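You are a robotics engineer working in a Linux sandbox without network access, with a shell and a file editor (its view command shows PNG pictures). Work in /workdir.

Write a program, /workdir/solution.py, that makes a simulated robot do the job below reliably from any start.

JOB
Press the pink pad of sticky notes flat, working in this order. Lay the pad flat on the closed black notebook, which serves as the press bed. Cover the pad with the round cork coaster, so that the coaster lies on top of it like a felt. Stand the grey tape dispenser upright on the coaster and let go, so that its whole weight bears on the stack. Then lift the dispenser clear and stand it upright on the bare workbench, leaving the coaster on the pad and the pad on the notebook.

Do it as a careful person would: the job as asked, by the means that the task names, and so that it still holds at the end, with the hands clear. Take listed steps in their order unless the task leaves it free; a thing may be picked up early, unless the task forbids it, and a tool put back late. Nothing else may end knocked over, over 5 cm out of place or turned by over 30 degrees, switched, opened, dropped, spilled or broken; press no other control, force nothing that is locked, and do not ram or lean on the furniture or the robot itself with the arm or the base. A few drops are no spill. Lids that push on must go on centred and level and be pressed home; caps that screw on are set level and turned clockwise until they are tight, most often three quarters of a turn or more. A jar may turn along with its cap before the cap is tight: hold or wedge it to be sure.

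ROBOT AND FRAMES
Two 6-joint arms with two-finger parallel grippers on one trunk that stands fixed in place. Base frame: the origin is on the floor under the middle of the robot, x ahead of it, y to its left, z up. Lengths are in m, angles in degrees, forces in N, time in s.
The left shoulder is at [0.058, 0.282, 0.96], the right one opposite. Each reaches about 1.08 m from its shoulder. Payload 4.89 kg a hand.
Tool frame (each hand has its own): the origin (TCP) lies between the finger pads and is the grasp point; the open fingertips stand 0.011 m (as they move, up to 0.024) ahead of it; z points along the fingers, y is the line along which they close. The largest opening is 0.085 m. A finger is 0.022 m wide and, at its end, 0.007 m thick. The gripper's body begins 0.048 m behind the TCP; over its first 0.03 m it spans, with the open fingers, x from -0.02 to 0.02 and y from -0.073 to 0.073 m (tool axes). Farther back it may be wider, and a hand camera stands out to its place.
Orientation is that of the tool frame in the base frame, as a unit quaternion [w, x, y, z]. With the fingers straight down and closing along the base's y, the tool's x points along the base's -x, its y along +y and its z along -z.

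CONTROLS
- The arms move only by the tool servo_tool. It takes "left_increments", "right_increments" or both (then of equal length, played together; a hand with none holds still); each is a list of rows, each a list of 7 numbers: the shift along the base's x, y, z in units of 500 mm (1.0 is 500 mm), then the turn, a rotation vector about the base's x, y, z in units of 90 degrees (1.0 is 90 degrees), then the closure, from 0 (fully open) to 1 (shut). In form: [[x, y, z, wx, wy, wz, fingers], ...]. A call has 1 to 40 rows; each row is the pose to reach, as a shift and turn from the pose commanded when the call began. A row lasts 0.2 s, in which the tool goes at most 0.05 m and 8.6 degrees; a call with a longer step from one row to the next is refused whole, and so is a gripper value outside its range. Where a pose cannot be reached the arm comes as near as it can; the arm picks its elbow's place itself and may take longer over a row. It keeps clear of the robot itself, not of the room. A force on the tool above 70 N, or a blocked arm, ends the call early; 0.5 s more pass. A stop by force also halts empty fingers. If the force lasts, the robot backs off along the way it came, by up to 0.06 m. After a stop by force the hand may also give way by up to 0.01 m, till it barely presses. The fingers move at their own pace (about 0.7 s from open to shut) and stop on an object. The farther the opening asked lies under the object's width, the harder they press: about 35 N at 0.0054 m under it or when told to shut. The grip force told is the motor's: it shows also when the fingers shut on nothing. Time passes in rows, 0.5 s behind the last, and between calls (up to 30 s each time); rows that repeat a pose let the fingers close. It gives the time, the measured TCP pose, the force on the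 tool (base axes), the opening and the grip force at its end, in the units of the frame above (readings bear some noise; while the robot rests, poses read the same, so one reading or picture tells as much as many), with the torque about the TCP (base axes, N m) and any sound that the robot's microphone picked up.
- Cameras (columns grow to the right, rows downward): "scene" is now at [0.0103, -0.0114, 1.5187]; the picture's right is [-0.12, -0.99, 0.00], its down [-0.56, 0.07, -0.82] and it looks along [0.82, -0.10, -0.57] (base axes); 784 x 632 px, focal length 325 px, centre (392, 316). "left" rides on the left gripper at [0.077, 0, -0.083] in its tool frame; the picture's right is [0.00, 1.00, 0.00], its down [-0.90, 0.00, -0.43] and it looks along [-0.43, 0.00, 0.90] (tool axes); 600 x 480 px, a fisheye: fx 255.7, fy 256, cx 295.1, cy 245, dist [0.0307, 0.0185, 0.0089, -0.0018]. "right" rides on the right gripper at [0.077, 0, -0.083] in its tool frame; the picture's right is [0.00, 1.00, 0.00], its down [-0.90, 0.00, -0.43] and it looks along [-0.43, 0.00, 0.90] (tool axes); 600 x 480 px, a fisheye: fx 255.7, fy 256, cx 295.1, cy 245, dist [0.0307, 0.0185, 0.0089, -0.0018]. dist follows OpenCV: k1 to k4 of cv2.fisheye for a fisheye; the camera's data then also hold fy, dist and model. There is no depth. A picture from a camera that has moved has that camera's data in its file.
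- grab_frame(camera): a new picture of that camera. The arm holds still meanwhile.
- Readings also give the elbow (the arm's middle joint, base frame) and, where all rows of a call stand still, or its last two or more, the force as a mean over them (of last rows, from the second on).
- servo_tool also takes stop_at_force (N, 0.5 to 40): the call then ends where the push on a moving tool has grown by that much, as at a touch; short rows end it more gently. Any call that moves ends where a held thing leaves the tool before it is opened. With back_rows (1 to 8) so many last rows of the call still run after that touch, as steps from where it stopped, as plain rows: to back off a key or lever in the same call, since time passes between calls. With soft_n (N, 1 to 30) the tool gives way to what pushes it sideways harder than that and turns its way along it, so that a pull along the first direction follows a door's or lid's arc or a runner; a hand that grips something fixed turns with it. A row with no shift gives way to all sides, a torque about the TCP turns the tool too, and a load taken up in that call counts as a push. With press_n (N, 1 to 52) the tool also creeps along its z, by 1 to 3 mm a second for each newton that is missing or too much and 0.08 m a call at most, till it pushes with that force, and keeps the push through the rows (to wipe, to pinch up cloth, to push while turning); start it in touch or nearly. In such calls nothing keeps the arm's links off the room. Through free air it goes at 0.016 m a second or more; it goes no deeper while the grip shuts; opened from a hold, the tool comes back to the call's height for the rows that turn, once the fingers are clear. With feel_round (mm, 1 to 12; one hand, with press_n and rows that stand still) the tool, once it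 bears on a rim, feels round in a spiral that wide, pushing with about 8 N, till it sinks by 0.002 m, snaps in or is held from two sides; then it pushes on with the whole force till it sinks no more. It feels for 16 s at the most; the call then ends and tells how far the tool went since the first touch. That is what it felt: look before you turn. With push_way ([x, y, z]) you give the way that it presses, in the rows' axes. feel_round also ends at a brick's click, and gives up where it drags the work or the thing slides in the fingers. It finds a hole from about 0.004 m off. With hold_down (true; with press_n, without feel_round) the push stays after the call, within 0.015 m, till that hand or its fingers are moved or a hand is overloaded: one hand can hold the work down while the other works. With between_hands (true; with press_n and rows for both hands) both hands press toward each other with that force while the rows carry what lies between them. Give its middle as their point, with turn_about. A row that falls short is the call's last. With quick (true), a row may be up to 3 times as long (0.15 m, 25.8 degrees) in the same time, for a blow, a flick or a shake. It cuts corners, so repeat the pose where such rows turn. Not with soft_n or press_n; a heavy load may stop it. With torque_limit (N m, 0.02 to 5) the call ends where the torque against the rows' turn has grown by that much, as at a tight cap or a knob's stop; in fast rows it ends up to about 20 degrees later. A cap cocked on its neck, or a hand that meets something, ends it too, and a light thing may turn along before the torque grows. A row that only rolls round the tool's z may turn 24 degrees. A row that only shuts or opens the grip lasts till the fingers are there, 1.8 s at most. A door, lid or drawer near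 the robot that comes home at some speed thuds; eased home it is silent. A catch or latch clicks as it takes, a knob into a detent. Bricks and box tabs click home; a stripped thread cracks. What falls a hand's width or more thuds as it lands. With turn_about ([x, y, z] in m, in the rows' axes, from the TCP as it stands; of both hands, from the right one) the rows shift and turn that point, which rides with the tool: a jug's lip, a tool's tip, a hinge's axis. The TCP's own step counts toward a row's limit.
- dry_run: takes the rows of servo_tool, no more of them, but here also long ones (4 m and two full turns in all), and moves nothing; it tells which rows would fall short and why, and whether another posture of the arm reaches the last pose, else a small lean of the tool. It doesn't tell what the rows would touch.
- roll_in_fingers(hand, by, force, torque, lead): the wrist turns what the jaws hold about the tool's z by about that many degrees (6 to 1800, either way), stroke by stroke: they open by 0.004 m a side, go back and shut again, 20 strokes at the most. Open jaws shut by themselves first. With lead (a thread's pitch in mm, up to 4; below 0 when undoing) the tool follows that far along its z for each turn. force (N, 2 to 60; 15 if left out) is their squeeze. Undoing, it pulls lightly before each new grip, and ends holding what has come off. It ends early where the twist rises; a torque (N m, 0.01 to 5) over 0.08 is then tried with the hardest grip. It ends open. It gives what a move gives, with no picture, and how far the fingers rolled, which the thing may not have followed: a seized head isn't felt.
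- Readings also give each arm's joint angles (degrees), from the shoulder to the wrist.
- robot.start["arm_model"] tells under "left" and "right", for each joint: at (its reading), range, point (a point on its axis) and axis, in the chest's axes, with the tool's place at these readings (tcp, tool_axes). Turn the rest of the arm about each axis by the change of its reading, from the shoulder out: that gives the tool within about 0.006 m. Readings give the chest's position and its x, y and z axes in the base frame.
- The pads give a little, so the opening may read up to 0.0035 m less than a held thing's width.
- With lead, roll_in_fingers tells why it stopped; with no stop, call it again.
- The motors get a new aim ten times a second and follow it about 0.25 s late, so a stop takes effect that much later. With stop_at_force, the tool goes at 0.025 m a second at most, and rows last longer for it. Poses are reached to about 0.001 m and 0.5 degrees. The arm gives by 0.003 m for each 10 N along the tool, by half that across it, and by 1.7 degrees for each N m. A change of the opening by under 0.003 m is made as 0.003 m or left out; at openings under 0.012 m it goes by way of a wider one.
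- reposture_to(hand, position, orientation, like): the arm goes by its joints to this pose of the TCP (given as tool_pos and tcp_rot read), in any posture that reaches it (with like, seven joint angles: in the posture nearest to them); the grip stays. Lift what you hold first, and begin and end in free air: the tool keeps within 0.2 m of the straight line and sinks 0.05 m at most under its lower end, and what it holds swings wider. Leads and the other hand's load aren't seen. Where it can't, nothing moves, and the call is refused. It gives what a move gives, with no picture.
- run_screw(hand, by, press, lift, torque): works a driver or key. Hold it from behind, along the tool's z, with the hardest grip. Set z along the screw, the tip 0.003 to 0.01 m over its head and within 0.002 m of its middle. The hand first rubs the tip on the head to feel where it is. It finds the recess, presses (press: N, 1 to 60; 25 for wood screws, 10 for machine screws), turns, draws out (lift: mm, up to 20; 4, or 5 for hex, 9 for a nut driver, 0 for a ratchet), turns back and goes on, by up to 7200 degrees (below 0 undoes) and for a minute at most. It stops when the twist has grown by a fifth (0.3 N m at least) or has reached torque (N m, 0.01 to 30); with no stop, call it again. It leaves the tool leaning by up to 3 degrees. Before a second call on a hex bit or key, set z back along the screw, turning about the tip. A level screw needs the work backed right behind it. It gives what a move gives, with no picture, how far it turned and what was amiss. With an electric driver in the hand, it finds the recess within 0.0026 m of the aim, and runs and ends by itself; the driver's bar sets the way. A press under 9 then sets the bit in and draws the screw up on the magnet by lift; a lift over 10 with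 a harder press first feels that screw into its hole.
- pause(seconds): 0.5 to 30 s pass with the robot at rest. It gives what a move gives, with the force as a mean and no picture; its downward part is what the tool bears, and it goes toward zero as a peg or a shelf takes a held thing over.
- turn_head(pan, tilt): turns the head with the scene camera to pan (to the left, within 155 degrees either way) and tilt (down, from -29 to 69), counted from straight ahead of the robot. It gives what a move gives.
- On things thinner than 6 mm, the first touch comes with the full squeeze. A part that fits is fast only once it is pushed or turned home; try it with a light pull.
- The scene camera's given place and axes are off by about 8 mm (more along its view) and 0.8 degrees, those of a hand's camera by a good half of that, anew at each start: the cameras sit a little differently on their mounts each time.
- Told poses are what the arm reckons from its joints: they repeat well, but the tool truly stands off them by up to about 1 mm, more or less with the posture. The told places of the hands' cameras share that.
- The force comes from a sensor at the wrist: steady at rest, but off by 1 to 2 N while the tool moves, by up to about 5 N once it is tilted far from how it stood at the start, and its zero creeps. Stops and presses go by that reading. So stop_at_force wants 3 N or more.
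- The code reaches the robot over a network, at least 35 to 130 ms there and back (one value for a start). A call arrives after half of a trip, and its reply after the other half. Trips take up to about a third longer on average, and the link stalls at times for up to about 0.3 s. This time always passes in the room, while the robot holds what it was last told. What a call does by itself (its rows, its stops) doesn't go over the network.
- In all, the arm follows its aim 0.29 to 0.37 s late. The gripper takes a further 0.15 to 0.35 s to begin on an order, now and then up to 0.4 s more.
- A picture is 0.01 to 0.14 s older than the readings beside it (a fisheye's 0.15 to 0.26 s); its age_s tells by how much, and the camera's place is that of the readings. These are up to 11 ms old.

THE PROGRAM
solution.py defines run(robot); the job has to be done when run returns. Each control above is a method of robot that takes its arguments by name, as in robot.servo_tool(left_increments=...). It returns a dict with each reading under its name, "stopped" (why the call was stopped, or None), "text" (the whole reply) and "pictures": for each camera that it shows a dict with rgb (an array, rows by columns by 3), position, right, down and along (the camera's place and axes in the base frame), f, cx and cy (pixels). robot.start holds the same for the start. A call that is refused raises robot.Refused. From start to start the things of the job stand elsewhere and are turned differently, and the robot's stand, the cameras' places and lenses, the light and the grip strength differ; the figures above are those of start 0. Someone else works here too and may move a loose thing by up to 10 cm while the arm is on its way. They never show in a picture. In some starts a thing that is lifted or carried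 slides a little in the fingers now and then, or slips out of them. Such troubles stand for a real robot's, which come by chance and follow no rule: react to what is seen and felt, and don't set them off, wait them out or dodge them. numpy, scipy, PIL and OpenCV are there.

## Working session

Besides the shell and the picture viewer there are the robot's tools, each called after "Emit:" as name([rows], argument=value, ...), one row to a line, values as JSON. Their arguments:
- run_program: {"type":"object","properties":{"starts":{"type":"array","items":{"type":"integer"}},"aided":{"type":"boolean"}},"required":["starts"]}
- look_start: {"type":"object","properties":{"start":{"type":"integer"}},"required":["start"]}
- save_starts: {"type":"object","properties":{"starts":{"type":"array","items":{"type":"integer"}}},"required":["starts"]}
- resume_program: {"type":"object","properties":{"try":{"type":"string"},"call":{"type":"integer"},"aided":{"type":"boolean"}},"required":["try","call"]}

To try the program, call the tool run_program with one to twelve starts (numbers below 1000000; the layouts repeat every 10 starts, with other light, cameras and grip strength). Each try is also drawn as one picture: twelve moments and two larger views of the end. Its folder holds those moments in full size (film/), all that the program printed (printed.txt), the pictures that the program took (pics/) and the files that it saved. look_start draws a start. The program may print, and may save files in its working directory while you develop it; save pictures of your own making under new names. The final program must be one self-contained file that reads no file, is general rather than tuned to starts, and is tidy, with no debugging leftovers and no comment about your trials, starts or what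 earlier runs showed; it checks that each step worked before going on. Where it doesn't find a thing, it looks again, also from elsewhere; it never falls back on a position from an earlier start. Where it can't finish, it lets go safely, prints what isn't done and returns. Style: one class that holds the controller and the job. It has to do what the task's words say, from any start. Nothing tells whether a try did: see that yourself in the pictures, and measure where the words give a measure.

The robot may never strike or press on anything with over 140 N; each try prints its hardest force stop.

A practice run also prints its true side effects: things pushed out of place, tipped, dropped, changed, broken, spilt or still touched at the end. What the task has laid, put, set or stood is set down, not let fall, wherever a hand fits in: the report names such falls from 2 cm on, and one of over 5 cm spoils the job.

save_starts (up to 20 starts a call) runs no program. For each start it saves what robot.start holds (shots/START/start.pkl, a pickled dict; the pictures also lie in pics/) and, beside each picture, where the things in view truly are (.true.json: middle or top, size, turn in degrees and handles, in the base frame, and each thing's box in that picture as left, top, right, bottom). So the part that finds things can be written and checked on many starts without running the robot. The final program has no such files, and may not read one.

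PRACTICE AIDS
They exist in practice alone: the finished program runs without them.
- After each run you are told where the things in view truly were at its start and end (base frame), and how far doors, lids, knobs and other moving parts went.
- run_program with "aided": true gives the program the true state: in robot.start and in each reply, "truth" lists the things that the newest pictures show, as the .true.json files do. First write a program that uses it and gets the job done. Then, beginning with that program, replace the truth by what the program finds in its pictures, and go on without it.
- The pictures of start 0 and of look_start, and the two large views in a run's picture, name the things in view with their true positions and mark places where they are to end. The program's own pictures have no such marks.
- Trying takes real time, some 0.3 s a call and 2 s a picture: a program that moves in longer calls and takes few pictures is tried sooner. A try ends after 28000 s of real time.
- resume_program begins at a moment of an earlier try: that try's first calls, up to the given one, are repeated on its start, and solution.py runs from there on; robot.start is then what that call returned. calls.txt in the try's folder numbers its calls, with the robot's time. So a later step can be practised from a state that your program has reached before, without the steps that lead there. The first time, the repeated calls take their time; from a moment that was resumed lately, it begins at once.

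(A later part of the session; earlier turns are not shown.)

```bash
cd /workdir; ls; ls dev; diff dev/job_v5.py dev/job.py; cmp solution.py dev/job_v5.py; wc -l dev/job.py
```

```text
dev
pics
runs
shots
solution.py
start0
a.png
base.py
brief.py
build.sh
data.py
drops.py
exp1.py
force_clear.py
hold.py
hooks.py
job.py
job_v1.py
job_v2.py
job_v3.py
job_v4.py
job_v5.py
m.py
m0.png
m1.png
mc.py
mc2.py
mont.py
res.pkl
t1.py
t10.py
t11.py
t12.py
t13.py
t2.py
t3.py
t4.py
t5.py
t6.py
t7.py
t8.py
t9.py
v0.py
vis.py
299a300,301
>         clipped = ramp(cv2.dilate(view['rgb'][..., 0], np.ones((5, 5))).astype(np.float32), 245, 253)
>         pink = red * (1 + 1.5 * clipped * ramp(pale, 0.25, 0.35))    # overexposure takes most of the red out of pink
301c303
<             pad=ramp(red, 0.12, 0.32) * ramp(pale, 0.0, 0.1) * ramp(red - 0.55 * pale, -0.05, 0.05) * lit,
---
>             pad=ramp(pink, 0.12, 0.32) * ramp(pale, 0.0, 0.1) * ramp(pink - 0.55 * pale, -0.05, 0.05) * lit,
942c944
<         stray = (pink * valid > 0.7) & (outside > 0.014) & (outside < 0.07)
---
>         stray = (pink * valid * self.mapped(self.bench_top(), xy) > 0.7) & (outside > 0.014) & (outside < 0.07)
1106 dev/job.py
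```

```bash
cd /workdir; sed -n 1,420p dev/job.py
```

```text
"""Press a pad of sticky notes flat between a notebook and a coaster, with a tape dispenser as the weight.

The things are found in the hand cameras' pictures by colour and outline. The pad and the dispenser are gripped
by one hand. The coaster is wider than the jaws, so both hands hold it by its rim between their four fingertips.
Lengths are in m, angles in degrees, forces in N. A place is (x, y, yaw) in the base frame.
"""
import itertools

import cv2
import numpy as np
from scipy.optimize import least_squares
from scipy.spatial.transform import Rotation

HANDS = ('left', 'right')
SIDE = {'left': 1, 'right': -1}
UP = np.array([0.0, 0.0, 1.0])

# The things in the order in which they are stacked: length, width, height.
SIZE = {'notebook': (0.155, 0.210, 0.013), 'pad': (0.076, 0.076, 0.010),
        'coaster': (0.100, 0.100, 0.006), 'dispenser': (0.150, 0.058, 0.072)}
# What is recognised of each (the notebook's cover, the dispenser's tape): length, width, lower and upper height.
MARK = {'notebook': (0.150, 0.210, 0.0, 0.013), 'pad': (0.076, 0.076, 0.0, 0.010),
        'coaster': (0.100, 0.100, 0.0, 0.006), 'dispenser': (0.118, 0.019, 0.062, 0.062)}
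# The radius that each takes up while it is carried, fingers included.
SWEEP = {'pad': 0.065, 'coaster': 0.085, 'dispenser': 0.09}

OPEN = 0.085            # widest opening of the jaws
FORK = 0.046            # opening with which two fingertips cradle the coaster's rim to hold it
PUSHER = 0.03           # the same to push it
RIM_GAP = 0.008         # play left round the rim while a fork comes and goes
SQUEEZE = 8.0           # force with which the two forks hold the coaster
TOUCH = 4.0             # force that counts as a touch
WAIST = 0.032           # height over the dispenser's underside at which it is gripped
CLEARANCE = 0.018       # height at which a thing is carried over what lies under it
LEG = 0.06              # distance that a thing is carried between two checks of the hold
TRAVEL = 0.15           # height over the bench at which an empty hand travels
ROUNDS = 61             # steps and checks that are tried before giving up
CELL = 0.004            # cell size of rectified pictures and of the map of the bench
MAP_CORNER, MAP_SHAPE = np.array([0.35, -0.9]), (210, 450)
# Pairs of places (left hand, right hand) from which the bench is searched; the first two pairs are always used.
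LOOKOUTS = [((0.78, 0.38, 0), (0.78, -0.40, 0)), ((0.78, 0.12, 0), (0.78, -0.14, 0)),
            ((0.66, 0.26, 0), (0.66, -0.26, 0)), ((0.80, 0.58, 30), (0.80, -0.60, -30)),
            ((0.86, 0.30, 70), (0.86, -0.30, -70)), ((0.72, 0.16, -70), (0.72, -0.16, 70))]


def ramp(x, low, high):
    return np.clip((x - low) / (high - low), 0, 1)


def axes_at(yaw):
    """Matrix whose rows are the x and y axes of a frame turned by yaw."""
    c, s = np.cos(np.radians(yaw)), np.sin(np.radians(yaw))
    return np.array([[c, s], [-s, c]])


def spin(yaw):
    return Rotation.from_euler('z', yaw, degrees=True)


def at_height(xy, z):
    xy = np.asarray(xy, float)
    return np.concatenate([xy, np.broadcast_to(z, xy.shape[:-1])[..., None]], -1)


def lattice(xs, ys):
    return np.stack(np.meshgrid(xs, ys, indexing='ij'), -1)


def wrap(angle, period):
    return (angle + period / 2) % period - period / 2


def apart(a, b):
    return float(np.linalg.norm(np.subtract(a[:2], b[:2])))


def fingertip(opening):
    """How far the fingertips stand ahead of the TCP: they swing forward as the jaws close."""
    return np.sqrt(0.05715 ** 2 - (0.0376 - (OPEN - opening) / 2) ** 2) - 0.032


def rim(opening):
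    """Distance from the coaster's middle to the TCP of a fork whose two fingertips touch its rim."""
    return 0.0102 + np.sqrt(SIZE['coaster'][0] ** 2 - opening ** 2) / 2


def fingers(xy, yaw, opening):
    """Points on the fingertips of hands at xy; the fingertips end within 6 mm of them."""
    across = opening / 2 + 0.005
    return np.asarray(xy)[..., None, :] + lattice((-0.007, 0.007), (-across, across)).reshape(-1, 2) @ axes_at(yaw)


def beyond(name, local, size):
    """Signed distance from a thing's outline to points given in its own frame."""
    if name == 'coaster':
        return np.linalg.norm(local, axis=-1) - size[0] / 2
    excess = abs(local) - np.array(size[:2]) / 2
    return np.linalg.norm(np.maximum(excess, 0), axis=-1) + np.minimum(excess.max(-1), 0)


def outline(name):
    """Points on the recognised outline of a thing, and their outward normals, in its own frame."""
    length, width = MARK[name][:2]
    if name == 'coaster':
        normals = np.array([axes_at(a)[0] for a in range(0, 360, 5)])
        return normals * length / 2, normals
    sides = [(axes_at(90 * k), t) for k in range(4) for t in np.linspace(-0.8, 0.8, 18)]
    return (np.array([(out + t * along) * (length / 2, width / 2) for (out, along), t in sides]),
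            np.array([out for (out, _), _ in sides]))


class PadPress:
    """The controller and the job. A step that goes wrong raises RuntimeError and is tried anew."""

    def __init__(self, robot):
        self.robot = robot
        self.reading = robot.start
        chest, chest_axes = np.array(robot.start['chest position']), np.array(robot.start['chest axes'])
        self.pivot = {h: chest + np.array(robot.start['arm_model'][h]['point'][0]) @ chest_axes for h in HANDS}
        self.opening = {h: OPEN for h in HANDS}
        self.mount = {h: np.zeros(6) for h in HANDS}    # correction of each camera's place and axes
        self.calibrated = set()
        self.wood = {}                                  # the bench's colour in each camera
        self.bench = None                               # height of the bench top
        self.bare = np.zeros(MAP_SHAPE, np.float32)
        self.steepest = np.zeros(MAP_SHAPE, np.float32)
        self.place = {}                                 # where each thing is
        self.foot = {}                                  # the height of its underside
        self.held = None                                # (name, hands) of what is being held
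        self.taken_from = None                          # where that was picked up
        self.rest_force = None                          # the hands' force readings before they clasp the coaster
        self.grip_height = None                         # how far over its underside the dispenser was gripped
        self.tape_at_grip = None                        # how wide its tape looked then
        self.dispenser_home = None
        self.surveyed = self.checked = self.pressed = self.stood_aside = False

    # ------------------------------------------------------------------ moving

    def position(self, hand):
        return np.array(self.reading[hand + '_tool_pos'])

    def orientation(self, hand):
        w, x, y, z = self.reading[hand + '_tcp_rot']
        return Rotation.from_quat([x, y, z, w])

    def yaw(self, hand):
        across = self.orientation(hand).apply([0, 1, 0])
        return np.degrees(np.arctan2(-across[0], across[1]))

    def bearing(self, hand, xy):
        """Direction from the arm's pivot to xy; the wrist's range is centred on this yaw."""
        way = np.asarray(xy)[..., :2] - self.pivot[hand][:2]
        return np.degrees(np.arctan2(way[..., 1], way[..., 0]))

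    def slack(self, hand, xy, z):
        """Reach to spare with the fingers pointing down at this point, short of a nearly straight elbow."""
        radius = np.linalg.norm(np.asarray(xy)[..., :2] - self.pivot[hand][:2], axis=-1)
        outward = np.sqrt(np.maximum(radius ** 2 - 0.134 ** 2, 0)) - 0.1
        return 0.803 - np.hypot(outward, z + 0.242 - self.pivot[hand][2])

    def play(self, paths, **options):
        """Run each hand's list of (shift, turn) from its present pose. Tells whether the motion was stopped."""
        count = len(next(iter(paths.values())))
        turning = any(turn.magnitude() > 2.5 for path in paths.values() for _, turn in path)
        batch = 18 if turning else 40
        for first in range(0, count, batch):
            rows = {}
            for hand, path in paths.items():
                done, turned = path[first - 1] if first else (np.zeros(3), Rotation.identity())
                closure = 1 - self.opening[hand] / OPEN
                rows[hand + '_increments'] = [
                    np.r_[(shift - done) / 0.5, (turn * turned.inv()).as_rotvec(degrees=True) / 90, closure].tolist()
                    for shift, turn in path[first:first + batch]]
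            self.reading = self.robot.servo_tool(**rows, **options)
            if self.reading['stopped']:
                return True
        return False

    def shift(self, shifts, step, **options):
        """Shift the hands without turning them. Tells whether the motion was stopped."""
        count = max(1, int(np.ceil(max(np.linalg.norm(s) for s in shifts.values()) / step)))
        return self.play({hand: [(s * k / count, Rotation.identity()) for k in range(1, count + 1)]
                          for hand, s in shifts.items()}, **options)

    def move(self, goals, step=0.04):
        """Take each hand straight to its (point, yaw), fingers down, and let it settle."""
        ways = {h: (point - self.position(h), yaw - self.yaw(h)) for h, (point, yaw) in goals.items()}
        count = 1 + int(max(max(np.linalg.norm(s) / step, abs(a) / 7.5) for s, a in ways.values()))
        paths = {}
        for hand, (way, angle) in ways.items():
            upright = Rotation.from_euler('ZY', [self.yaw(hand), 180], degrees=True)
            righting = (upright * self.orientation(hand).inv()).as_rotvec()
            paths[hand] = [(way * t, spin(angle * t) * Rotation.from_rotvec(righting * t))
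                           for t in np.minimum(np.arange(1, count + 3) / count, 1)]
        if self.play(paths) or any(np.linalg.norm(self.position(h) - goals[h][0]) > 0.006 for h in goals):
            raise RuntimeError('a hand did not get to its place')

    def rise(self, hands, height):
        """Lift the hands that are lower than height straight up, as far as they reach."""
        lifts = {}
        for hand in hands:
            here = self.position(hand)
            goal = height
            while goal > here[2] and self.slack(hand, here, goal) < -0.008:
                goal -= 0.005
            if goal > here[2] + 0.004:
                lifts[hand] = UP * (goal - here[2])
        if lifts:
            self.shift(lifts, 0.025)

    def within_reach(self, hand, xy, z):
        """The point at height z that is nearest to xy and within the hand's reach."""
        xy = np.array(xy[:2], float)
        while self.slack(hand, xy, z) < 0:
            xy -= 0.003 * axes_at(self.bearing(hand, xy))[0]
        return at_height(xy, z)

    def travel(self, goals, opening=OPEN):
        """Take empty hands over everything on the bench to their (point, yaw); an idle hand keeps out of the way."""
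        height = self.bench + TRAVEL
        self.rise(HANDS, height)
        over = {h: (self.within_reach(h, point, max(point[2], height)), yaw) for h, (point, yaw) in goals.items()}
        for hand in HANDS:
            self.opening[hand] = opening if hand in goals else OPEN
            parking = np.array([0.5, 0.5 * SIDE[hand], height + 0.07])
            if hand not in goals and apart(self.position(hand), parking) > 0.02:
                self.move({hand: (parking, 0)})
        self.move(over)
        if any(np.linalg.norm(over[h][0] - goals[h][0]) > 0.002 for h in goals):
            self.move(goals, 0.025)

    def lower(self, hands, depth, force=TOUCH, step=0.003):
        """Go down gently by depth at the most. Tells whether something was touched."""
        return self.shift({hand: -UP * depth for hand in hands}, step, stop_at_force=force)

    def wait(self, hands, rows=3):
        self.play({hand: [(np.zeros(3), Rotation.identity())] * rows for hand in hands})

    def set_opening(self, hands, opening):
        self.opening.update({hand: opening for hand in hands})
        self.wait(hands, 4)

    # ------------------------------------------------------------------ seeing

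    def camera(self, view, mount=None):
        mount = self.mount[view['hand']] if mount is None else mount
        return view['position'] + mount[:3] @ view['axes'], Rotation.from_rotvec(mount[3:]).as_matrix() @ view['axes']

    def project(self, view, points):
        origin, axes = self.camera(view)
        local = (points - origin) @ axes.T
        radius = np.hypot(local[..., 0], local[..., 1]) + 1e-9
        angle = np.arctan2(radius, local[..., 2])
        scale = angle * np.polyval([*view['dist'][::-1], 1], angle ** 2) / radius
        return local[..., :2] * scale[..., None] * (view['f'], view['fy']) + (view['cx'], view['cy'])

    def sample(self, view, layers, points):
        pixels = self.project(view, points).astype(np.float32)
        return [cv2.remap(view[layer], pixels, None, cv2.INTER_LINEAR) for layer in layers]

    def unhidden(self, view):
        """Mask of the pixels that lie within the lens's circle and show no gripper."""
        rows, columns = np.indices(view['rgb'].shape[:2])
        mask = (np.hypot(columns - view['cx'], rows - view['cy']) < 0.48 * columns.shape[1]).astype(np.uint8)
        for hand in HANDS:
            opening = min(self.reading[hand + '_width'], OPEN)
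            gap, end = opening / 2, fingertip(opening)
            boxes = [((-0.021, 0.021), (y - 0.015, y + 0.015), (-0.08, -0.047)) for y in np.linspace(-0.06, 0.06, 5)]
            for s in (-1, 1):
                boxes += [((-0.014, 0.014), (s * (gap - 0.004), s * (gap + 0.014)), (end - 0.04, end + 0.004)),
                          ((-0.02, 0.02), (s * (gap - 0.008), s * (gap + 0.034)), (-0.05, end - 0.034))]
            for box in boxes:
                corners = self.position(hand) + self.orientation(hand).apply(list(itertools.product(*box)))
                if ((corners - view['position']) @ view['axes'][2]).min() > 0:
                    cv2.fillConvexPoly(mask, cv2.convexHull(self.project(view, corners).astype(np.int32)), 0)
        return mask.astype(np.float32)

    def classify(self, view):
        """Add a layer for each thing and for bare wood, telling how well each pixel's colour fits it.

        Colours are taken relative to the bench's own, along axes that shadows hardly change.
        """
        blur = 1.0 if self.bench is None else np.clip(0.28 / (view['position'][2] - self.bench), 1.0, 2.0)
        log = np.log(cv2.GaussianBlur(view['rgb'].astype(np.float32) + 4, (0, 0), blur))
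        colour = log @ np.array([(1, -1.55, 0.55), (0, -1, 1), (0, 1, 0)], np.float32).T
        wood = self.wood.get(view['hand'])
        wooden = (view['valid'] > 0) & (abs(colour[..., 1] + 0.56) < 0.23)
        wooden &= abs(colour[..., 0] + 0.06) < 0.15 if wood is None else abs(colour[..., 0] - wood[0]) < 0.04
        if wooden.mean() > 0.04:
            wood = np.median(colour[wooden & (colour[..., 2] >= np.median(colour[wooden, 2]))], axis=0)
        if wood is None:
            raise RuntimeError('the workbench is not in view')
        self.wood.setdefault(view['hand'], wood)
        red, pale, light = np.moveaxis(colour - wood, -1, 0)
        lit = ramp(light, -2.0, -1.6)
        tan = ramp(pale, 0.22, 0.12) * lit
        tape = ramp(red, -0.01, -0.05) * ramp(red, -0.22, -0.16) * tan
        glint = ramp(light, 0.1, 0.2) * ramp(pale, 0.02, 0.06) * ramp(cv2.blur(tape, (61, 61)), 0.01, 0.04)
        dark = np.maximum(ramp(pale, 0.08, 0.2) * ramp(light, 0.2, -0.1), ramp(light, -1.3, -1.6))
        clipped = ramp(cv2.dilate(view['rgb'][..., 0], np.ones((5, 5))).astype(np.float32), 245, 253)
        pink = red * (1 + 1.5 * clipped * ramp(pale, 0.25, 0.35))    # overexposure takes most of the red out of pink
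        view.update(
            pad=ramp(pink, 0.12, 0.32) * ramp(pale, 0.0, 0.1) * ramp(pink - 0.55 * pale, -0.05, 0.05) * lit,
            coaster=ramp(red, 0.02, 0.07) * ramp(red, 0.26, 0.18) * tan,
            dispenser=np.maximum(tape, glint),
            notebook=dark * ramp(pale, 0.7, 0.55) * (1 - ramp(abs(red), 0.15, 0.25) * lit),
            bare=(ramp(red, -0.08, -0.05) * ramp(red, 0.2, 0.14) * ramp(pale - 0.12 * light, 0.19, 0.13)
                  * ramp(light, -1.6, -1.3)))

    def look(self, hand):
        picture = self.robot.grab_frame(camera=hand)['pictures'][hand]
        view = dict(picture, hand=hand, axes=np.array([picture[k] for k in ('right', 'down', 'along')]))
        view['valid'] = self.unhidden(view)
        self.classify(view)
        if self.bench is not None and self.held is None and self.position(hand)[2] > self.bench + TRAVEL:
            self.map_bench(view)
        return view

    def match(self, view, name, foot, near, radius):
        """Slide a template of the thing over the rectified picture: the best score, and its place."""
        length, width, _, top = MARK[name]
        border = 0.014
        half = int((np.hypot(length, width) / 2 + border) / CELL) + 1
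        steps = np.arange(-half - int(radius / CELL), half + int(radius / CELL) + 1) * CELL
        points = at_height(near[:2] + lattice(steps, steps), foot + top)
        colour, valid, pink, bare = self.sample(view, (name, 'valid', 'pad', 'bare'), points)
        valid = valid * (self.steepness(view, points) > 0.45) * self.uncovered(name, points[..., :2])
        least_seen = 0.5 if self.uncovered(name, near[:2]) else 0.2 if name == 'pad' else 0.4
        contrast = 1 - colour
        if name == 'notebook':
            valid, contrast = valid * (pink < 0.5) * self.mapped(self.bench_top(), points[..., :2]), bare
        patch = lattice(*[np.arange(-half, half + 1) * CELL] * 2)
        best_score, best_place = -1.0, None
        for yaw in range(0, {'coaster': 1, 'pad': 90}.get(name, 180), 6):
            outside = beyond(name, patch @ axes_at(yaw).T, MARK[name])
            score = 1.0
            for region, wanted in ((outside < -0.002, colour), ((outside > 0.004) & (outside < border), contrast)):
                kernel = (region / region.sum()).astype(np.float32)
                seen = cv2.matchTemplate(valid, kernel, cv2.TM_CCORR)
                share = cv2.matchTemplate(wanted * valid, kernel, cv2.TM_CCORR) / np.maximum(seen, least_seen)
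                score = score * (share if wanted is colour else ramp(share, 0.3, 1.0))
            i, j = np.unravel_index(score.argmax(), score.shape)
            if score[i, j] > best_score:
                best_score, best_place = float(score[i, j]), np.array([*points[i + half, j + half, :2], yaw])
        return best_score, best_place

    def steepness(self, view, points):
        """Cosine of the angle between the vertical and the line of sight."""
        sight = view['position'] - points
        return sight[..., 2] / np.linalg.norm(sight, axis=-1)

    def trace(self, view, name, foot, place, span):
        """Find the thing's edge within span of its expected outline, as rays in the camera's frame."""
        points, normals = outline(name)
        origin, axes = self.camera(view)
        xy, outward = place[:2] + points @ axes_at(place[2]), normals @ axes_at(place[2])
        facing = ((origin[:2] - xy) * outward).sum(1) > 0
        z = foot + np.where(facing, MARK[name][2], MARK[name][3])
        steps = np.linspace(-span, span, 61)
        probes = at_height(xy[:, None] + outward[:, None] * steps[:, None], z[:, None])
        colour, valid = self.sample(view, (name, 'valid'), probes)
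        valid = valid * self.uncovered(name, probes[..., :2])
        last = np.cumsum(colour - 0.5, 1).argmax(1)
        agreement = np.where(np.arange(len(steps)) <= last[:, None], colour, 1 - colour).mean(1)
        clear = (valid.min(1) > 0.99) & (last > 5) & (last < len(steps) - 7) & (agreement > 0.7)
        hits = probes[np.arange(len(last)), last][clear]
        return dict(view=view, rays=(hits - origin) @ axes.T, z=z[clear], points=points[clear], normals=normals[clear])

    def misfit(self, edge, place, mount=None):
        """How far each traced edge point lies outside the outline of the thing at this place."""
        origin, axes = self.camera(edge['view'], mount)
        rays = edge['rays'] @ axes
        xy = origin[:2] + rays[:, :2] * ((edge['z'] - origin[2]) / rays[:, 2])[:, None]
        return (((xy - place[:2]) @ axes_at(place[2]).T - edge['points']) * edge['normals']).sum(1)

    def locate(self, view, name, near, radius, foot=None):
        """The thing's score, place, foot height and edge in a view, or None if it does not show there."""
        assumed = self.foot.get(name, self.bench) if foot is None else foot
        score, place = self.match(view, name, assumed, near, radius)
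        if score < 0.5:
            return None
        if foot is None and abs(self.support(name, place) - assumed) > 0.003:
            return self.locate(view, name, place, 0.04, self.support(name, place))
        for span in (0.02, 0.01) if name == 'notebook' else (0.012, 0.007):
            edge = self.trace(view, name, assumed, place, span)
            place = least_squares(lambda p, e, p0: np.r_[self.misfit(e, p) / 0.001, (p - p0) / (0.01, 0.01, 10)],
                                  place, args=(edge, place), loss='soft_l1', x_scale=(0.001, 0.001, 1)).x
        if (abs(self.misfit(edge, place)) < 0.005).sum() < 12:
            return None
        return dict(score=score, place=place, foot=assumed, edge=edge)

    def recognise(self, view, name, radius=0.16):
        """Update the thing's place from a view. Gives how far it lies from where it was thought to be."""
        sighting = self.locate(view, name, self.place[name], radius)
        if sighting is None:
            return np.inf
        distance = apart(sighting['place'], self.place[name])
        self.place[name], self.foot[name] = sighting['place'], sighting['foot']
        return distance

    def confirm(self, hand, name, tolerance):
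        """Make sure, from where the hand is, that a thing still lies where it was measured."""
        view = self.look(hand)
        here, around = (self.match(view, name, self.foot[name], self.place[name], r)[0] for r in (tolerance, 0.16))
        if around > max(here + 0.2, 0.5) or here < 0.3:
            raise RuntimeError(f'the {name} has been moved')

    def look_over(self, hand, xy, yaw=None, height=0.17, offset=0.05):
        """A view from above xy, with the TCP that high over the bench and that far past xy."""
        yaw = self.bearing(hand, xy) if yaw is None else yaw
        self.travel({hand: (self.within_reach(hand, xy[:2] + offset * axes_at(yaw)[0], self.bench + height), yaw)})
        return self.look(hand)

    def fit_covered_pad(self, view):
        """The pad's place that agrees best with the pink that shows round the coaster's rim."""
        xy = self.place['coaster'][:2] + lattice(*[np.linspace(-0.11, 0.11, 111)] * 2)
        pink, valid = self.sample(view, ('pad', 'valid'), at_height(xy, self.top('pad')))
        evidence = ((pink - 0.5) * valid * (self.distance_to('coaster', xy) > 0.002)).astype(np.float32)
        patch, yaws = lattice(*[np.linspace(-0.056, 0.056, 57)] * 2), np.arange(0, 90, 5)
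        squares = [(beyond('pad', patch @ axes_at(yaw).T, SIZE['pad']) < 0).astype(np.float32) for yaw in yaws]
```

```bash
cd /workdir; sed -n 420,800p dev/job.py
```

```text
        squares = [(beyond('pad', patch @ axes_at(yaw).T, SIZE['pad']) < 0).astype(np.float32) for yaw in yaws]
        scores = np.array([cv2.matchTemplate(evidence, square, cv2.TM_CCORR) for square in squares])
        k, i, j = np.unravel_index(scores.argmax(), scores.shape)
        return np.array([*xy[i + len(patch) // 2, j + len(patch) // 2], yaws[k]])

    def find(self, hand, name):
        """Measure a thing's place from straight above, as far as it shows. If it is gone, search the bench."""
        for attempt in range(3):
            yaw = self.bearing(hand, self.place[name]) + 60 * (attempt == 1)
            view = self.look_over(hand, self.place[name], yaw, 0.19, 0.06)
            distance = self.recognise(view, name)
            hidden = distance == np.inf and not self.uncovered(name, self.place[name][:2])
            if hidden and name == 'pad':
                self.place[name] = self.fit_covered_pad(view)
            if hidden or distance < 0.03:
                return
            if distance == np.inf and attempt:
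                break
        self.survey([name])
        raise RuntimeError(f'the {name} was not where it had been seen')

    def survey(self, names):
        """Look the bench over with both hands until all the named things have been seen."""
        height = min(self.position(h)[2] for h in HANDS) + 0.03 if self.bench is None else self.bench + 0.23
        views, best = [], {}
        for count, pair in enumerate(LOOKOUTS):
            self.rise(HANDS, height - 0.05)
            self.opening = {h: OPEN for h in HANDS}
            self.move({h: (self.within_reach(h, p, height), p[2]) for h, p in zip(HANDS, pair)})
            views += [self.look(hand) for hand in HANDS]
            if count == 0:
                continue
            if self.bench is None:
                self.measure_bench(views)
            for name, view in itertools.product(names, views):
                sighting = self.locate(view, name, view['position'], 0.36)
                if sighting:
                    steepness = self.steepness(view, at_height(sighting['place'][:2], self.bench))
                    merit = sighting['score'] * np.sqrt(steepness)
                    if merit > best.get(name, 0.58):
                        best[name], self.place[name], self.foot[name] = merit, sighting['place'], sighting['foot']
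            views = []
            if len(best) == len(names):
                return
        raise RuntimeError('not found: ' + ', '.join(name for name in names if name not in best))

    def measure_bench(self, views):
        """Estimate the bench's height as that at which the views agree best."""
        xy = lattice(np.arange(0.6, 1.05, 0.006), np.arange(-0.5, 0.5, 0.006))

        def agreement(z):
            layers = [self.sample(view, ('bare', 'valid'), at_height(xy, z)) for view in views]
            pairs = np.hstack([np.array([a, b])[:, (seen_a > 0.5) & (seen_b > 0.5)]
                               for (a, seen_a), (b, seen_b) in itertools.combinations(layers, 2)])
            return np.nan_to_num(np.corrcoef(pairs)[0, 1]) if pairs.shape[1] > 1000 else 0.0

        self.bench = float(max(views[0]['position'][2] - np.arange(0.2, 0.55, 0.005), key=agreement))
        for view in views:
            self.map_bench(view)

    def calibrate(self, hand):
        """Find how the camera truly sits on the hand from three views of the open pad with the wrist turned."""
        if hand in self.calibrated or not self.uncovered('pad', self.place['pad'][:2] + outline('pad')[0] / 2).all():
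            return
        if not self.calibrated:
            self.touch_bench(hand)
        sightings = []
        for turn, height, offset in ((-85, 0.16, 0.0), (0, 0.19, 0.07), (85, 0.13, 0.03)):
            pad = self.place['pad']
            view = self.look_over(hand, pad, self.bearing(hand, pad) + turn, height, offset)
            sighting = self.locate(view, 'pad', pad, 0.16)
            if sighting is None:
                self.find(hand, 'pad')
                raise RuntimeError('the pad was hidden')
            self.place['pad'], self.foot['pad'] = sighting['place'], sighting['foot']
            sightings.append(sighting)
        pad = self.place['pad']

        def errors(p):
            turns = [90 * round((s['place'][2] - pad[2]) / 90) for s in sightings]
            misfits = [self.misfit(s['edge'], p[6:9] + turn * UP, p[:6]) - blur
                       for s, turn, blur in zip(sightings, turns, p[9:])]
            return np.r_[np.concatenate(misfits) / 0.002, p[:3] / 0.004, p[3:6] / 0.007, p[9:] / 0.0005]

        fit = least_squares(errors, np.r_[np.zeros(6), pad, np.zeros(3)], loss='soft_l1',
                            x_scale=[0.001] * 8 + [1] + [0.001] * 3)
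        if np.percentile(abs(fit.fun), 80) > 0.5 or np.linalg.norm(fit.x[:2]) > 0.02:
            raise RuntimeError('the views of the pad disagree')
        self.mount[hand], self.place['pad'] = fit.x[:6], fit.x[6:9]
        self.calibrated.add(hand)

    # ------------------------------------------------------------------ what lies where

    def top(self, name):
        return self.foot[name] + SIZE[name][2]

    def distance_to(self, name, xy):
        place = self.place[name]
        return beyond(name, (xy - place[:2]) @ axes_at(place[2]).T, SIZE[name])

    def beneath(self, name):
        """The things that can lie under the named one."""
        return [other for other in itertools.takewhile(lambda other: other != name, SIZE) if other in self.place]

    def support(self, name, xy):
        """The height of what a thing rests on with its middle at xy."""
        return max([self.top(other) for other in self.beneath(name) if self.distance_to(other, xy[:2]) < -0.005],
                   default=self.bench)

    def prop(self, name):
        """What a thing leans on, if something higher than its support lies well under it; else None."""
        return max([other for other in self.beneath(name) if self.top(other) > self.foot[name] + 0.002
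                    and self.distance_to(other, self.place[name][:2]) < SIZE[name][1] / 2 - 0.012],
                   key=self.top, default=None)

    def uncovered(self, name, xy):
        """Whether the named thing would show at xy, with none of the other things on top of it."""
        return np.all([self.distance_to(other, xy) > 0.004 for other in self.place if name in self.beneath(other)],
                      axis=0)

    def map_points(self):
        return MAP_CORNER + lattice(np.arange(MAP_SHAPE[0]), np.arange(MAP_SHAPE[1])) * CELL

    def map_bench(self, view):
        """Note where the view shows bare wood, unless a steeper view told of that spot before."""
        points = at_height(self.map_points(), self.bench)
        bare, valid = self.sample(view, ('bare', 'valid'), points)
        steep = self.steepness(view, points)
        better = (valid > 0.99) & (steep > np.minimum(self.steepest, 0.75))
        self.bare[better], self.steepest[better] = bare[better], steep[better]

    @staticmethod
    def mapped(layer, xy):
        cells = np.clip(np.rint((xy - MAP_CORNER) / CELL).astype(int), 0, np.subtract(MAP_SHAPE, 1))
        return layer[cells[..., 0], cells[..., 1]]

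    def bench_top(self):
        """Map of the bench top: the convex hull of the wide stretches of bare wood."""
        wide = cv2.morphologyEx((self.bare > 0.8).astype(np.uint8), cv2.MORPH_OPEN, np.ones((7, 7), np.uint8))
        _, labels, stats, _ = cv2.connectedComponentsWithStats(wide)
        areas = stats[:, cv2.CC_STAT_AREA] * (np.arange(len(stats)) > 0)
        large = (areas > 0.15 * areas.max())[labels].astype(np.uint8)
        return cv2.fillConvexPoly(large, cv2.convexHull(cv2.findNonZero(large)), 1) if large.any() else large

    def room_for(self, name, overhang=False, foot=None):
        """A function that gives how far points level with the named thing are from everything else.

        The bench's front edge is a limit too, unless overhang is allowed.
        """
        foot = self.foot.get(name, self.bench) if foot is None else foot
        others = [other for other in self.place if other != name and self.top(other) > foot + 0.002]
        free, bench = cv2.medianBlur((self.bare > 0.5).astype(np.uint8), 3), self.bench_top()
        for known in self.place:
            free[self.distance_to(known, self.map_points()) < 0.01] = 1
        free *= bench
        if overhang:
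            free[(np.cumsum(bench, axis=0) < 0.024 / CELL) & bench.any(axis=0)] = 1
        field = CELL * (cv2.distanceTransform(free, cv2.DIST_L2, 5) - cv2.distanceTransform(1 - free, cv2.DIST_L2, 5))

        def room(xy):
            clutter = self.mapped(field, xy) - CELL / 2 if foot < self.bench + 0.002 else np.ones(xy.shape[:-1])
            return np.min([clutter] + [self.distance_to(other, xy) for other in others], axis=0)

        return room

    def hand_margin(self, hand, room, xy, yaw, opening):
        """The least of what a hand at bench level has to spare: round its fingers, round its body, and in reach."""
        body = lattice((-0.02, 0.02), np.linspace(-1, 1, 7) * min(opening / 2 + 0.044, 0.073)).reshape(-1, 2)
        return np.min([room(fingers(xy, yaw, opening)).min(-1) - 0.006,
                       self.distance_to('dispenser', xy[..., None, :] + body @ axes_at(yaw)).min(-1) - 0.003,
                       self.slack(hand, xy, self.bench + 0.07),
                       0.002 * (150 - abs(yaw - self.bearing(hand, xy)))], axis=0)

    def handier(self, *places):
        """The hand that reaches all these places best; of two that reach well, one whose camera is calibrated."""
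        def merit(hand):
            slack = min(self.slack(hand, p, self.bench + 0.1) for p in places)
            return slack + (slack > 0.03 and hand in self.calibrated)

        return max(HANDS, key=merit)

    # ------------------------------------------------------------------ handling

    def touch_bench(self, hand):
        """Measure the bench's height by touching a bare spot with the shut fingers, and see that it was bare."""
        xy = self.map_points().reshape(-1, 2)
        merit = (np.minimum(self.room_for(None)(xy), 0.07) + np.minimum(self.slack(hand, xy, self.bench + TRAVEL), 0)
                 - 0.05 * np.linalg.norm(xy - self.place['pad'][:2], axis=1))
        spot = xy[merit.argmax()]
        self.travel({hand: (at_height(spot, self.bench + 0.06), self.bearing(hand, spot))}, 0.02)
        touched = self.lower([hand], 0.08, step=0.004)
        self.shift({hand: UP * 0.004}, 0.004)
        if not (touched and self.lower([hand], 0.04, step=0.0015)):
            raise RuntimeError('the bench was not felt')
        error = self.position(hand)[2] - fingertip(0.02) - self.bench
        self.look_over(hand, spot)
        if self.room_for(None)(spot) < 0.025:
            raise RuntimeError('something lay where the bench was felt')
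        self.bench += error
        self.foot = {name: foot + error for name, foot in self.foot.items()}

    def holds(self):
        """Tells whether the thing is still held. The hold on the coaster is renewed, since any stop slackens it."""
        name, hands = self.held
        if name == 'coaster':
            return self.tighten(SQUEEZE - 1.5, SQUEEZE + 4)
        width, force = self.reading[hands[0] + '_width'], self.reading[hands[0] + '_grasp_force']
        askew = 0.012 if name == 'dispenser' else 0.005     # how much wider it may be in a slanting grip
        return -0.005 < width - SIZE[name][1] < askew and force > 4

    def grasp(self, hand, name, yaw, along, height, opening, leeway):
        """Grip a thing that far along its middle line, with the TCP that high over its underside.

        If the fingers touch something no more than leeway short of that depth, they grip there.
        """
        def grip_point(z):
            return at_height(self.place[name][:2] + along * axes_at(yaw)[0], z)

        hover, depth = self.top(name) + 0.03 + leeway / 2, self.foot[name] + height
        self.travel({hand: (grip_point(hover), yaw)})
        before = self.place[name]
        moved = self.recognise(self.look(hand), name)
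        twist = wrap(self.place[name][2] - before[2], 90 if name == 'pad' else 180)
        if moved > 0.02 or abs(twist) > 8:
            raise RuntimeError(f'the {name} has been moved')
        self.move({hand: (grip_point(hover), yaw + twist)})
        if self.lower([hand], hover - depth, step=0.004):
            if self.position(hand)[2] > depth + leeway:
                raise RuntimeError(f'a finger met something beside the {name}')
            self.shift({hand: UP * (fingertip(opening) - fingertip(OPEN))}, 0.004)
        self.set_opening([hand], opening)
        self.held, self.taken_from = (name, [hand]), self.place[name].copy()
        if not self.holds():
            self.calibrated.clear()
            raise RuntimeError(f'the jaws missed the {name}')

    def carry(self, goal, turn=0.0):
        """Carry the held thing to goal, turning it, in short legs. A few legs may be cut short and made up for."""
        name = self.held[0]
        goal = np.array([*goal[:2], self.place[name][2] + turn])
        for _ in range(4 + int(apart(goal, self.place[name]) / LEG)):
            legs = 1 + int(apart(goal, self.place[name]) / LEG)
            arrived = self.carry_leg((goal - self.place[name]) / legs) and legs == 1
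            if name == 'dispenser':
                self.mind_slide(may_regrip=not arrived)
            if arrived:
                return
        raise RuntimeError(f'the {name} could not be carried')

    def carry_leg(self, leg):
        """Take the held thing clear over what lies along a leg (x, y, turn). Tells whether it got to the end."""
        name = self.held[0]
        way = self.place[name][:2] + np.linspace(0, 1, 7)[:, None] * leg[:2]
        under = [self.top(other) for other in self.place
                 if other != name and self.distance_to(other, way).min() < SWEEP[name]]
        climb = max(under, default=self.bench) + CLEARANCE - self.foot[name]
        if climb > 0.002:
            return self.glide(np.zeros(2), climb, 0.0) and self.glide(leg[:2], 0.0, leg[2])
        return self.glide(leg[:2], climb, leg[2])

    def glide(self, way, climb, turn):
        """Shift, lift and turn the held thing, and check the hold. Tells whether the motion ran to its end."""
        name, hands = self.held
        count = 1 + int(max(np.linalg.norm(way) / 0.012, climb / 0.006, abs(turn) / 4))
        before, yaw = {h: self.position(h) for h in hands}, self.yaw(hands[0])
        arms = {h: before[h][:2] - self.place[name][:2] for h in hands}
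        stopped = self.play({h: [(at_height(way * t + arms[h] @ axes_at(turn * t) - arms[h], climb * t), spin(turn * t))
                                 for t in np.arange(1, count + 1) / count] for h in hands})
        held, turned = self.holds(), self.yaw(hands[0]) - yaw
        middle = np.mean([self.position(h)[:2] - arms[h] @ axes_at(turned) for h in hands], axis=0)
        self.place[name] = np.array([*middle, self.place[name][2] + turned])
        self.foot[name] += np.mean([self.position(h)[2] - before[h][2] for h in hands])
        if not held:
            raise RuntimeError(f'the {name} slipped out')
        return not stopped

    def set_down(self):
        """Lower the held thing until it rests, and let go of it. A touch that comes too early is tried again."""
        name, hands = self.held
        rest, force = self.support(name, self.place[name]), TOUCH + 2 * (name == 'dispenser')
        for _ in range(5):
            before = self.position(hands[0])[2]
            touched = self.lower(hands, max(self.foot[name] - rest, 0) + 0.008, force, 0.002)
            sunk = before - self.position(hands[0])[2]
            self.foot[name] -= sunk
            if touched and (self.foot[name] < rest + 0.004 or sunk < 0.002) or not self.holds():
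                break
        self.let_go()

    def let_go(self):
        name, hands = self.held
        if name == 'coaster':
            self.spread(RIM_GAP + 0.002)
        else:
            self.set_opening(hands, OPEN)
        self.held, self.foot[name] = None, self.support(name, self.place[name])
        self.rise(hands, self.bench + TRAVEL)

    def recover(self):
        """Take what is still held back to where it was picked up, put it down there, and get the hands clear."""
        if self.held and self.holds():
            self.attempt(lambda: self.carry(self.taken_from), 'take it back')
        if self.held and self.holds():
            self.set_down()
        elif self.held:
            self.let_go()
        if self.bench is not None:
            self.rise(HANDS, self.bench + TRAVEL)

    # ------------------------------------------------------------------ the pad

    def press_spot(self):
        """The spot on the notebook that is nearest to its middle and within the reach of both hands."""
        notebook = self.place['notebook']
        local = lattice(np.linspace(-0.025, 0.025, 11), np.linspace(-0.055, 0.055, 23)).reshape(-1, 2)
        xy = notebook[:2] + local @ axes_at(notebook[2])
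        slack = np.min([self.slack(hand, xy, self.bench + TRAVEL) for hand in HANDS], axis=0)
        return xy[(np.minimum(slack, 0.005) - 0.1 * np.linalg.norm(local, axis=1)).argmax()]

    def take_pad(self, hand):
        """Grip the pad by the two sides, and at the place along them, where the fingers have the most room."""
        pad, room, prop = self.place['pad'], self.room_for('pad', overhang=True), self.prop('pad')
        straight = self.bearing(hand, pad)

        def margin(yaw, along):
            return self.hand_margin(hand, room, pad[:2] + along * axes_at(yaw)[0], yaw, OPEN)

        def merit(grip):
            return min(margin(*grip), 0.012) - 0.3 * abs(grip[1]) - 2e-5 * abs(grip[0] - straight)

        yaws = straight + wrap(pad[2] - straight, 90) + np.array([-90, 0, 90])
        yaw, along = max(itertools.product(yaws, (0, -0.01, 0.01, -0.02, 0.02)), key=merit)
        if prop and margin(yaw, along) < 0:
            yaw, along = max(itertools.product(yaws, [0]), key=merit)
        opening = SIZE['pad'][1] - 0.003
        leeway = self.top(prop) - self.foot['pad'] if prop else 0.0
        self.grasp(hand, 'pad', yaw, along, fingertip(opening) + 0.001, opening, leeway)

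    def lay_pad(self):
        coaster = self.place['coaster'][:2]
        if self.distance_to('pad', coaster) < 0.045 or apart(coaster, self.press_spot()) < 0.1:
            self.clear_coaster()
        hand = self.handier(self.place['pad'], self.press_spot())
        self.calibrate(hand)
        self.find(hand, 'notebook')
        self.find(hand, 'pad')
        self.take_pad(hand)
        spot = self.press_spot()
        turn = wrap(self.place['notebook'][2] - self.yaw(hand), 90)
        if abs(self.yaw(hand) + turn - self.bearing(hand, spot)) > 135:
            turn -= 90 * np.sign(self.yaw(hand))
        self.carry(spot, turn)
        self.confirm(hand, 'notebook', 0.012)
        self.set_down()

    # ------------------------------------------------------------------ the coaster

    @staticmethod
    def forks(centre, angle, gap):
        """Each hand's (xy, yaw) that far off the rim, cameras outward, on a line turned by angle from y."""
        return {h: (centre + SIDE[h] * (rim(FORK) + gap) * axes_at(angle)[1], angle - 90 * SIDE[h]) for h in HANDS}

    def hold_margin(self, room, centres):
        """For a coaster at each centre: the best line on which to hold it, and what the hands have to spare there."""
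        angles = np.array(sorted(range(-45, 46, 5), key=abs))
        margins = np.array([np.min([self.hand_margin(hand, room, xy, yaw, FORK) for gap in (0, RIM_GAP)
                                    for hand, (xy, yaw) in self.forks(centres, angle, gap).items()], axis=0)
                            for angle in angles])
        return angles[np.minimum(margins, 0.012).argmax(0)], margins.max(0)

    def bring_forks(self, forks, opening, level):
        """Set each hand's fork beside the coaster's rim at its (xy, yaw), with the tips just above level."""
        hands, leaning = list(forks), self.prop('coaster') is not None
        hover = self.top('coaster') + 0.04 + 0.015 * leaning
        self.travel({h: (at_height(xy, hover), yaw) for h, (xy, yaw) in forks.items()})
        self.confirm(hands[0], 'coaster', 0.025 if leaning else 0.008)
        self.set_opening(hands, opening)
        low = level + fingertip(opening)
        for hand in hands:
            touched = self.lower([hand], self.position(hand)[2] - low + 0.004)
            height = self.position(hand)[2]
```

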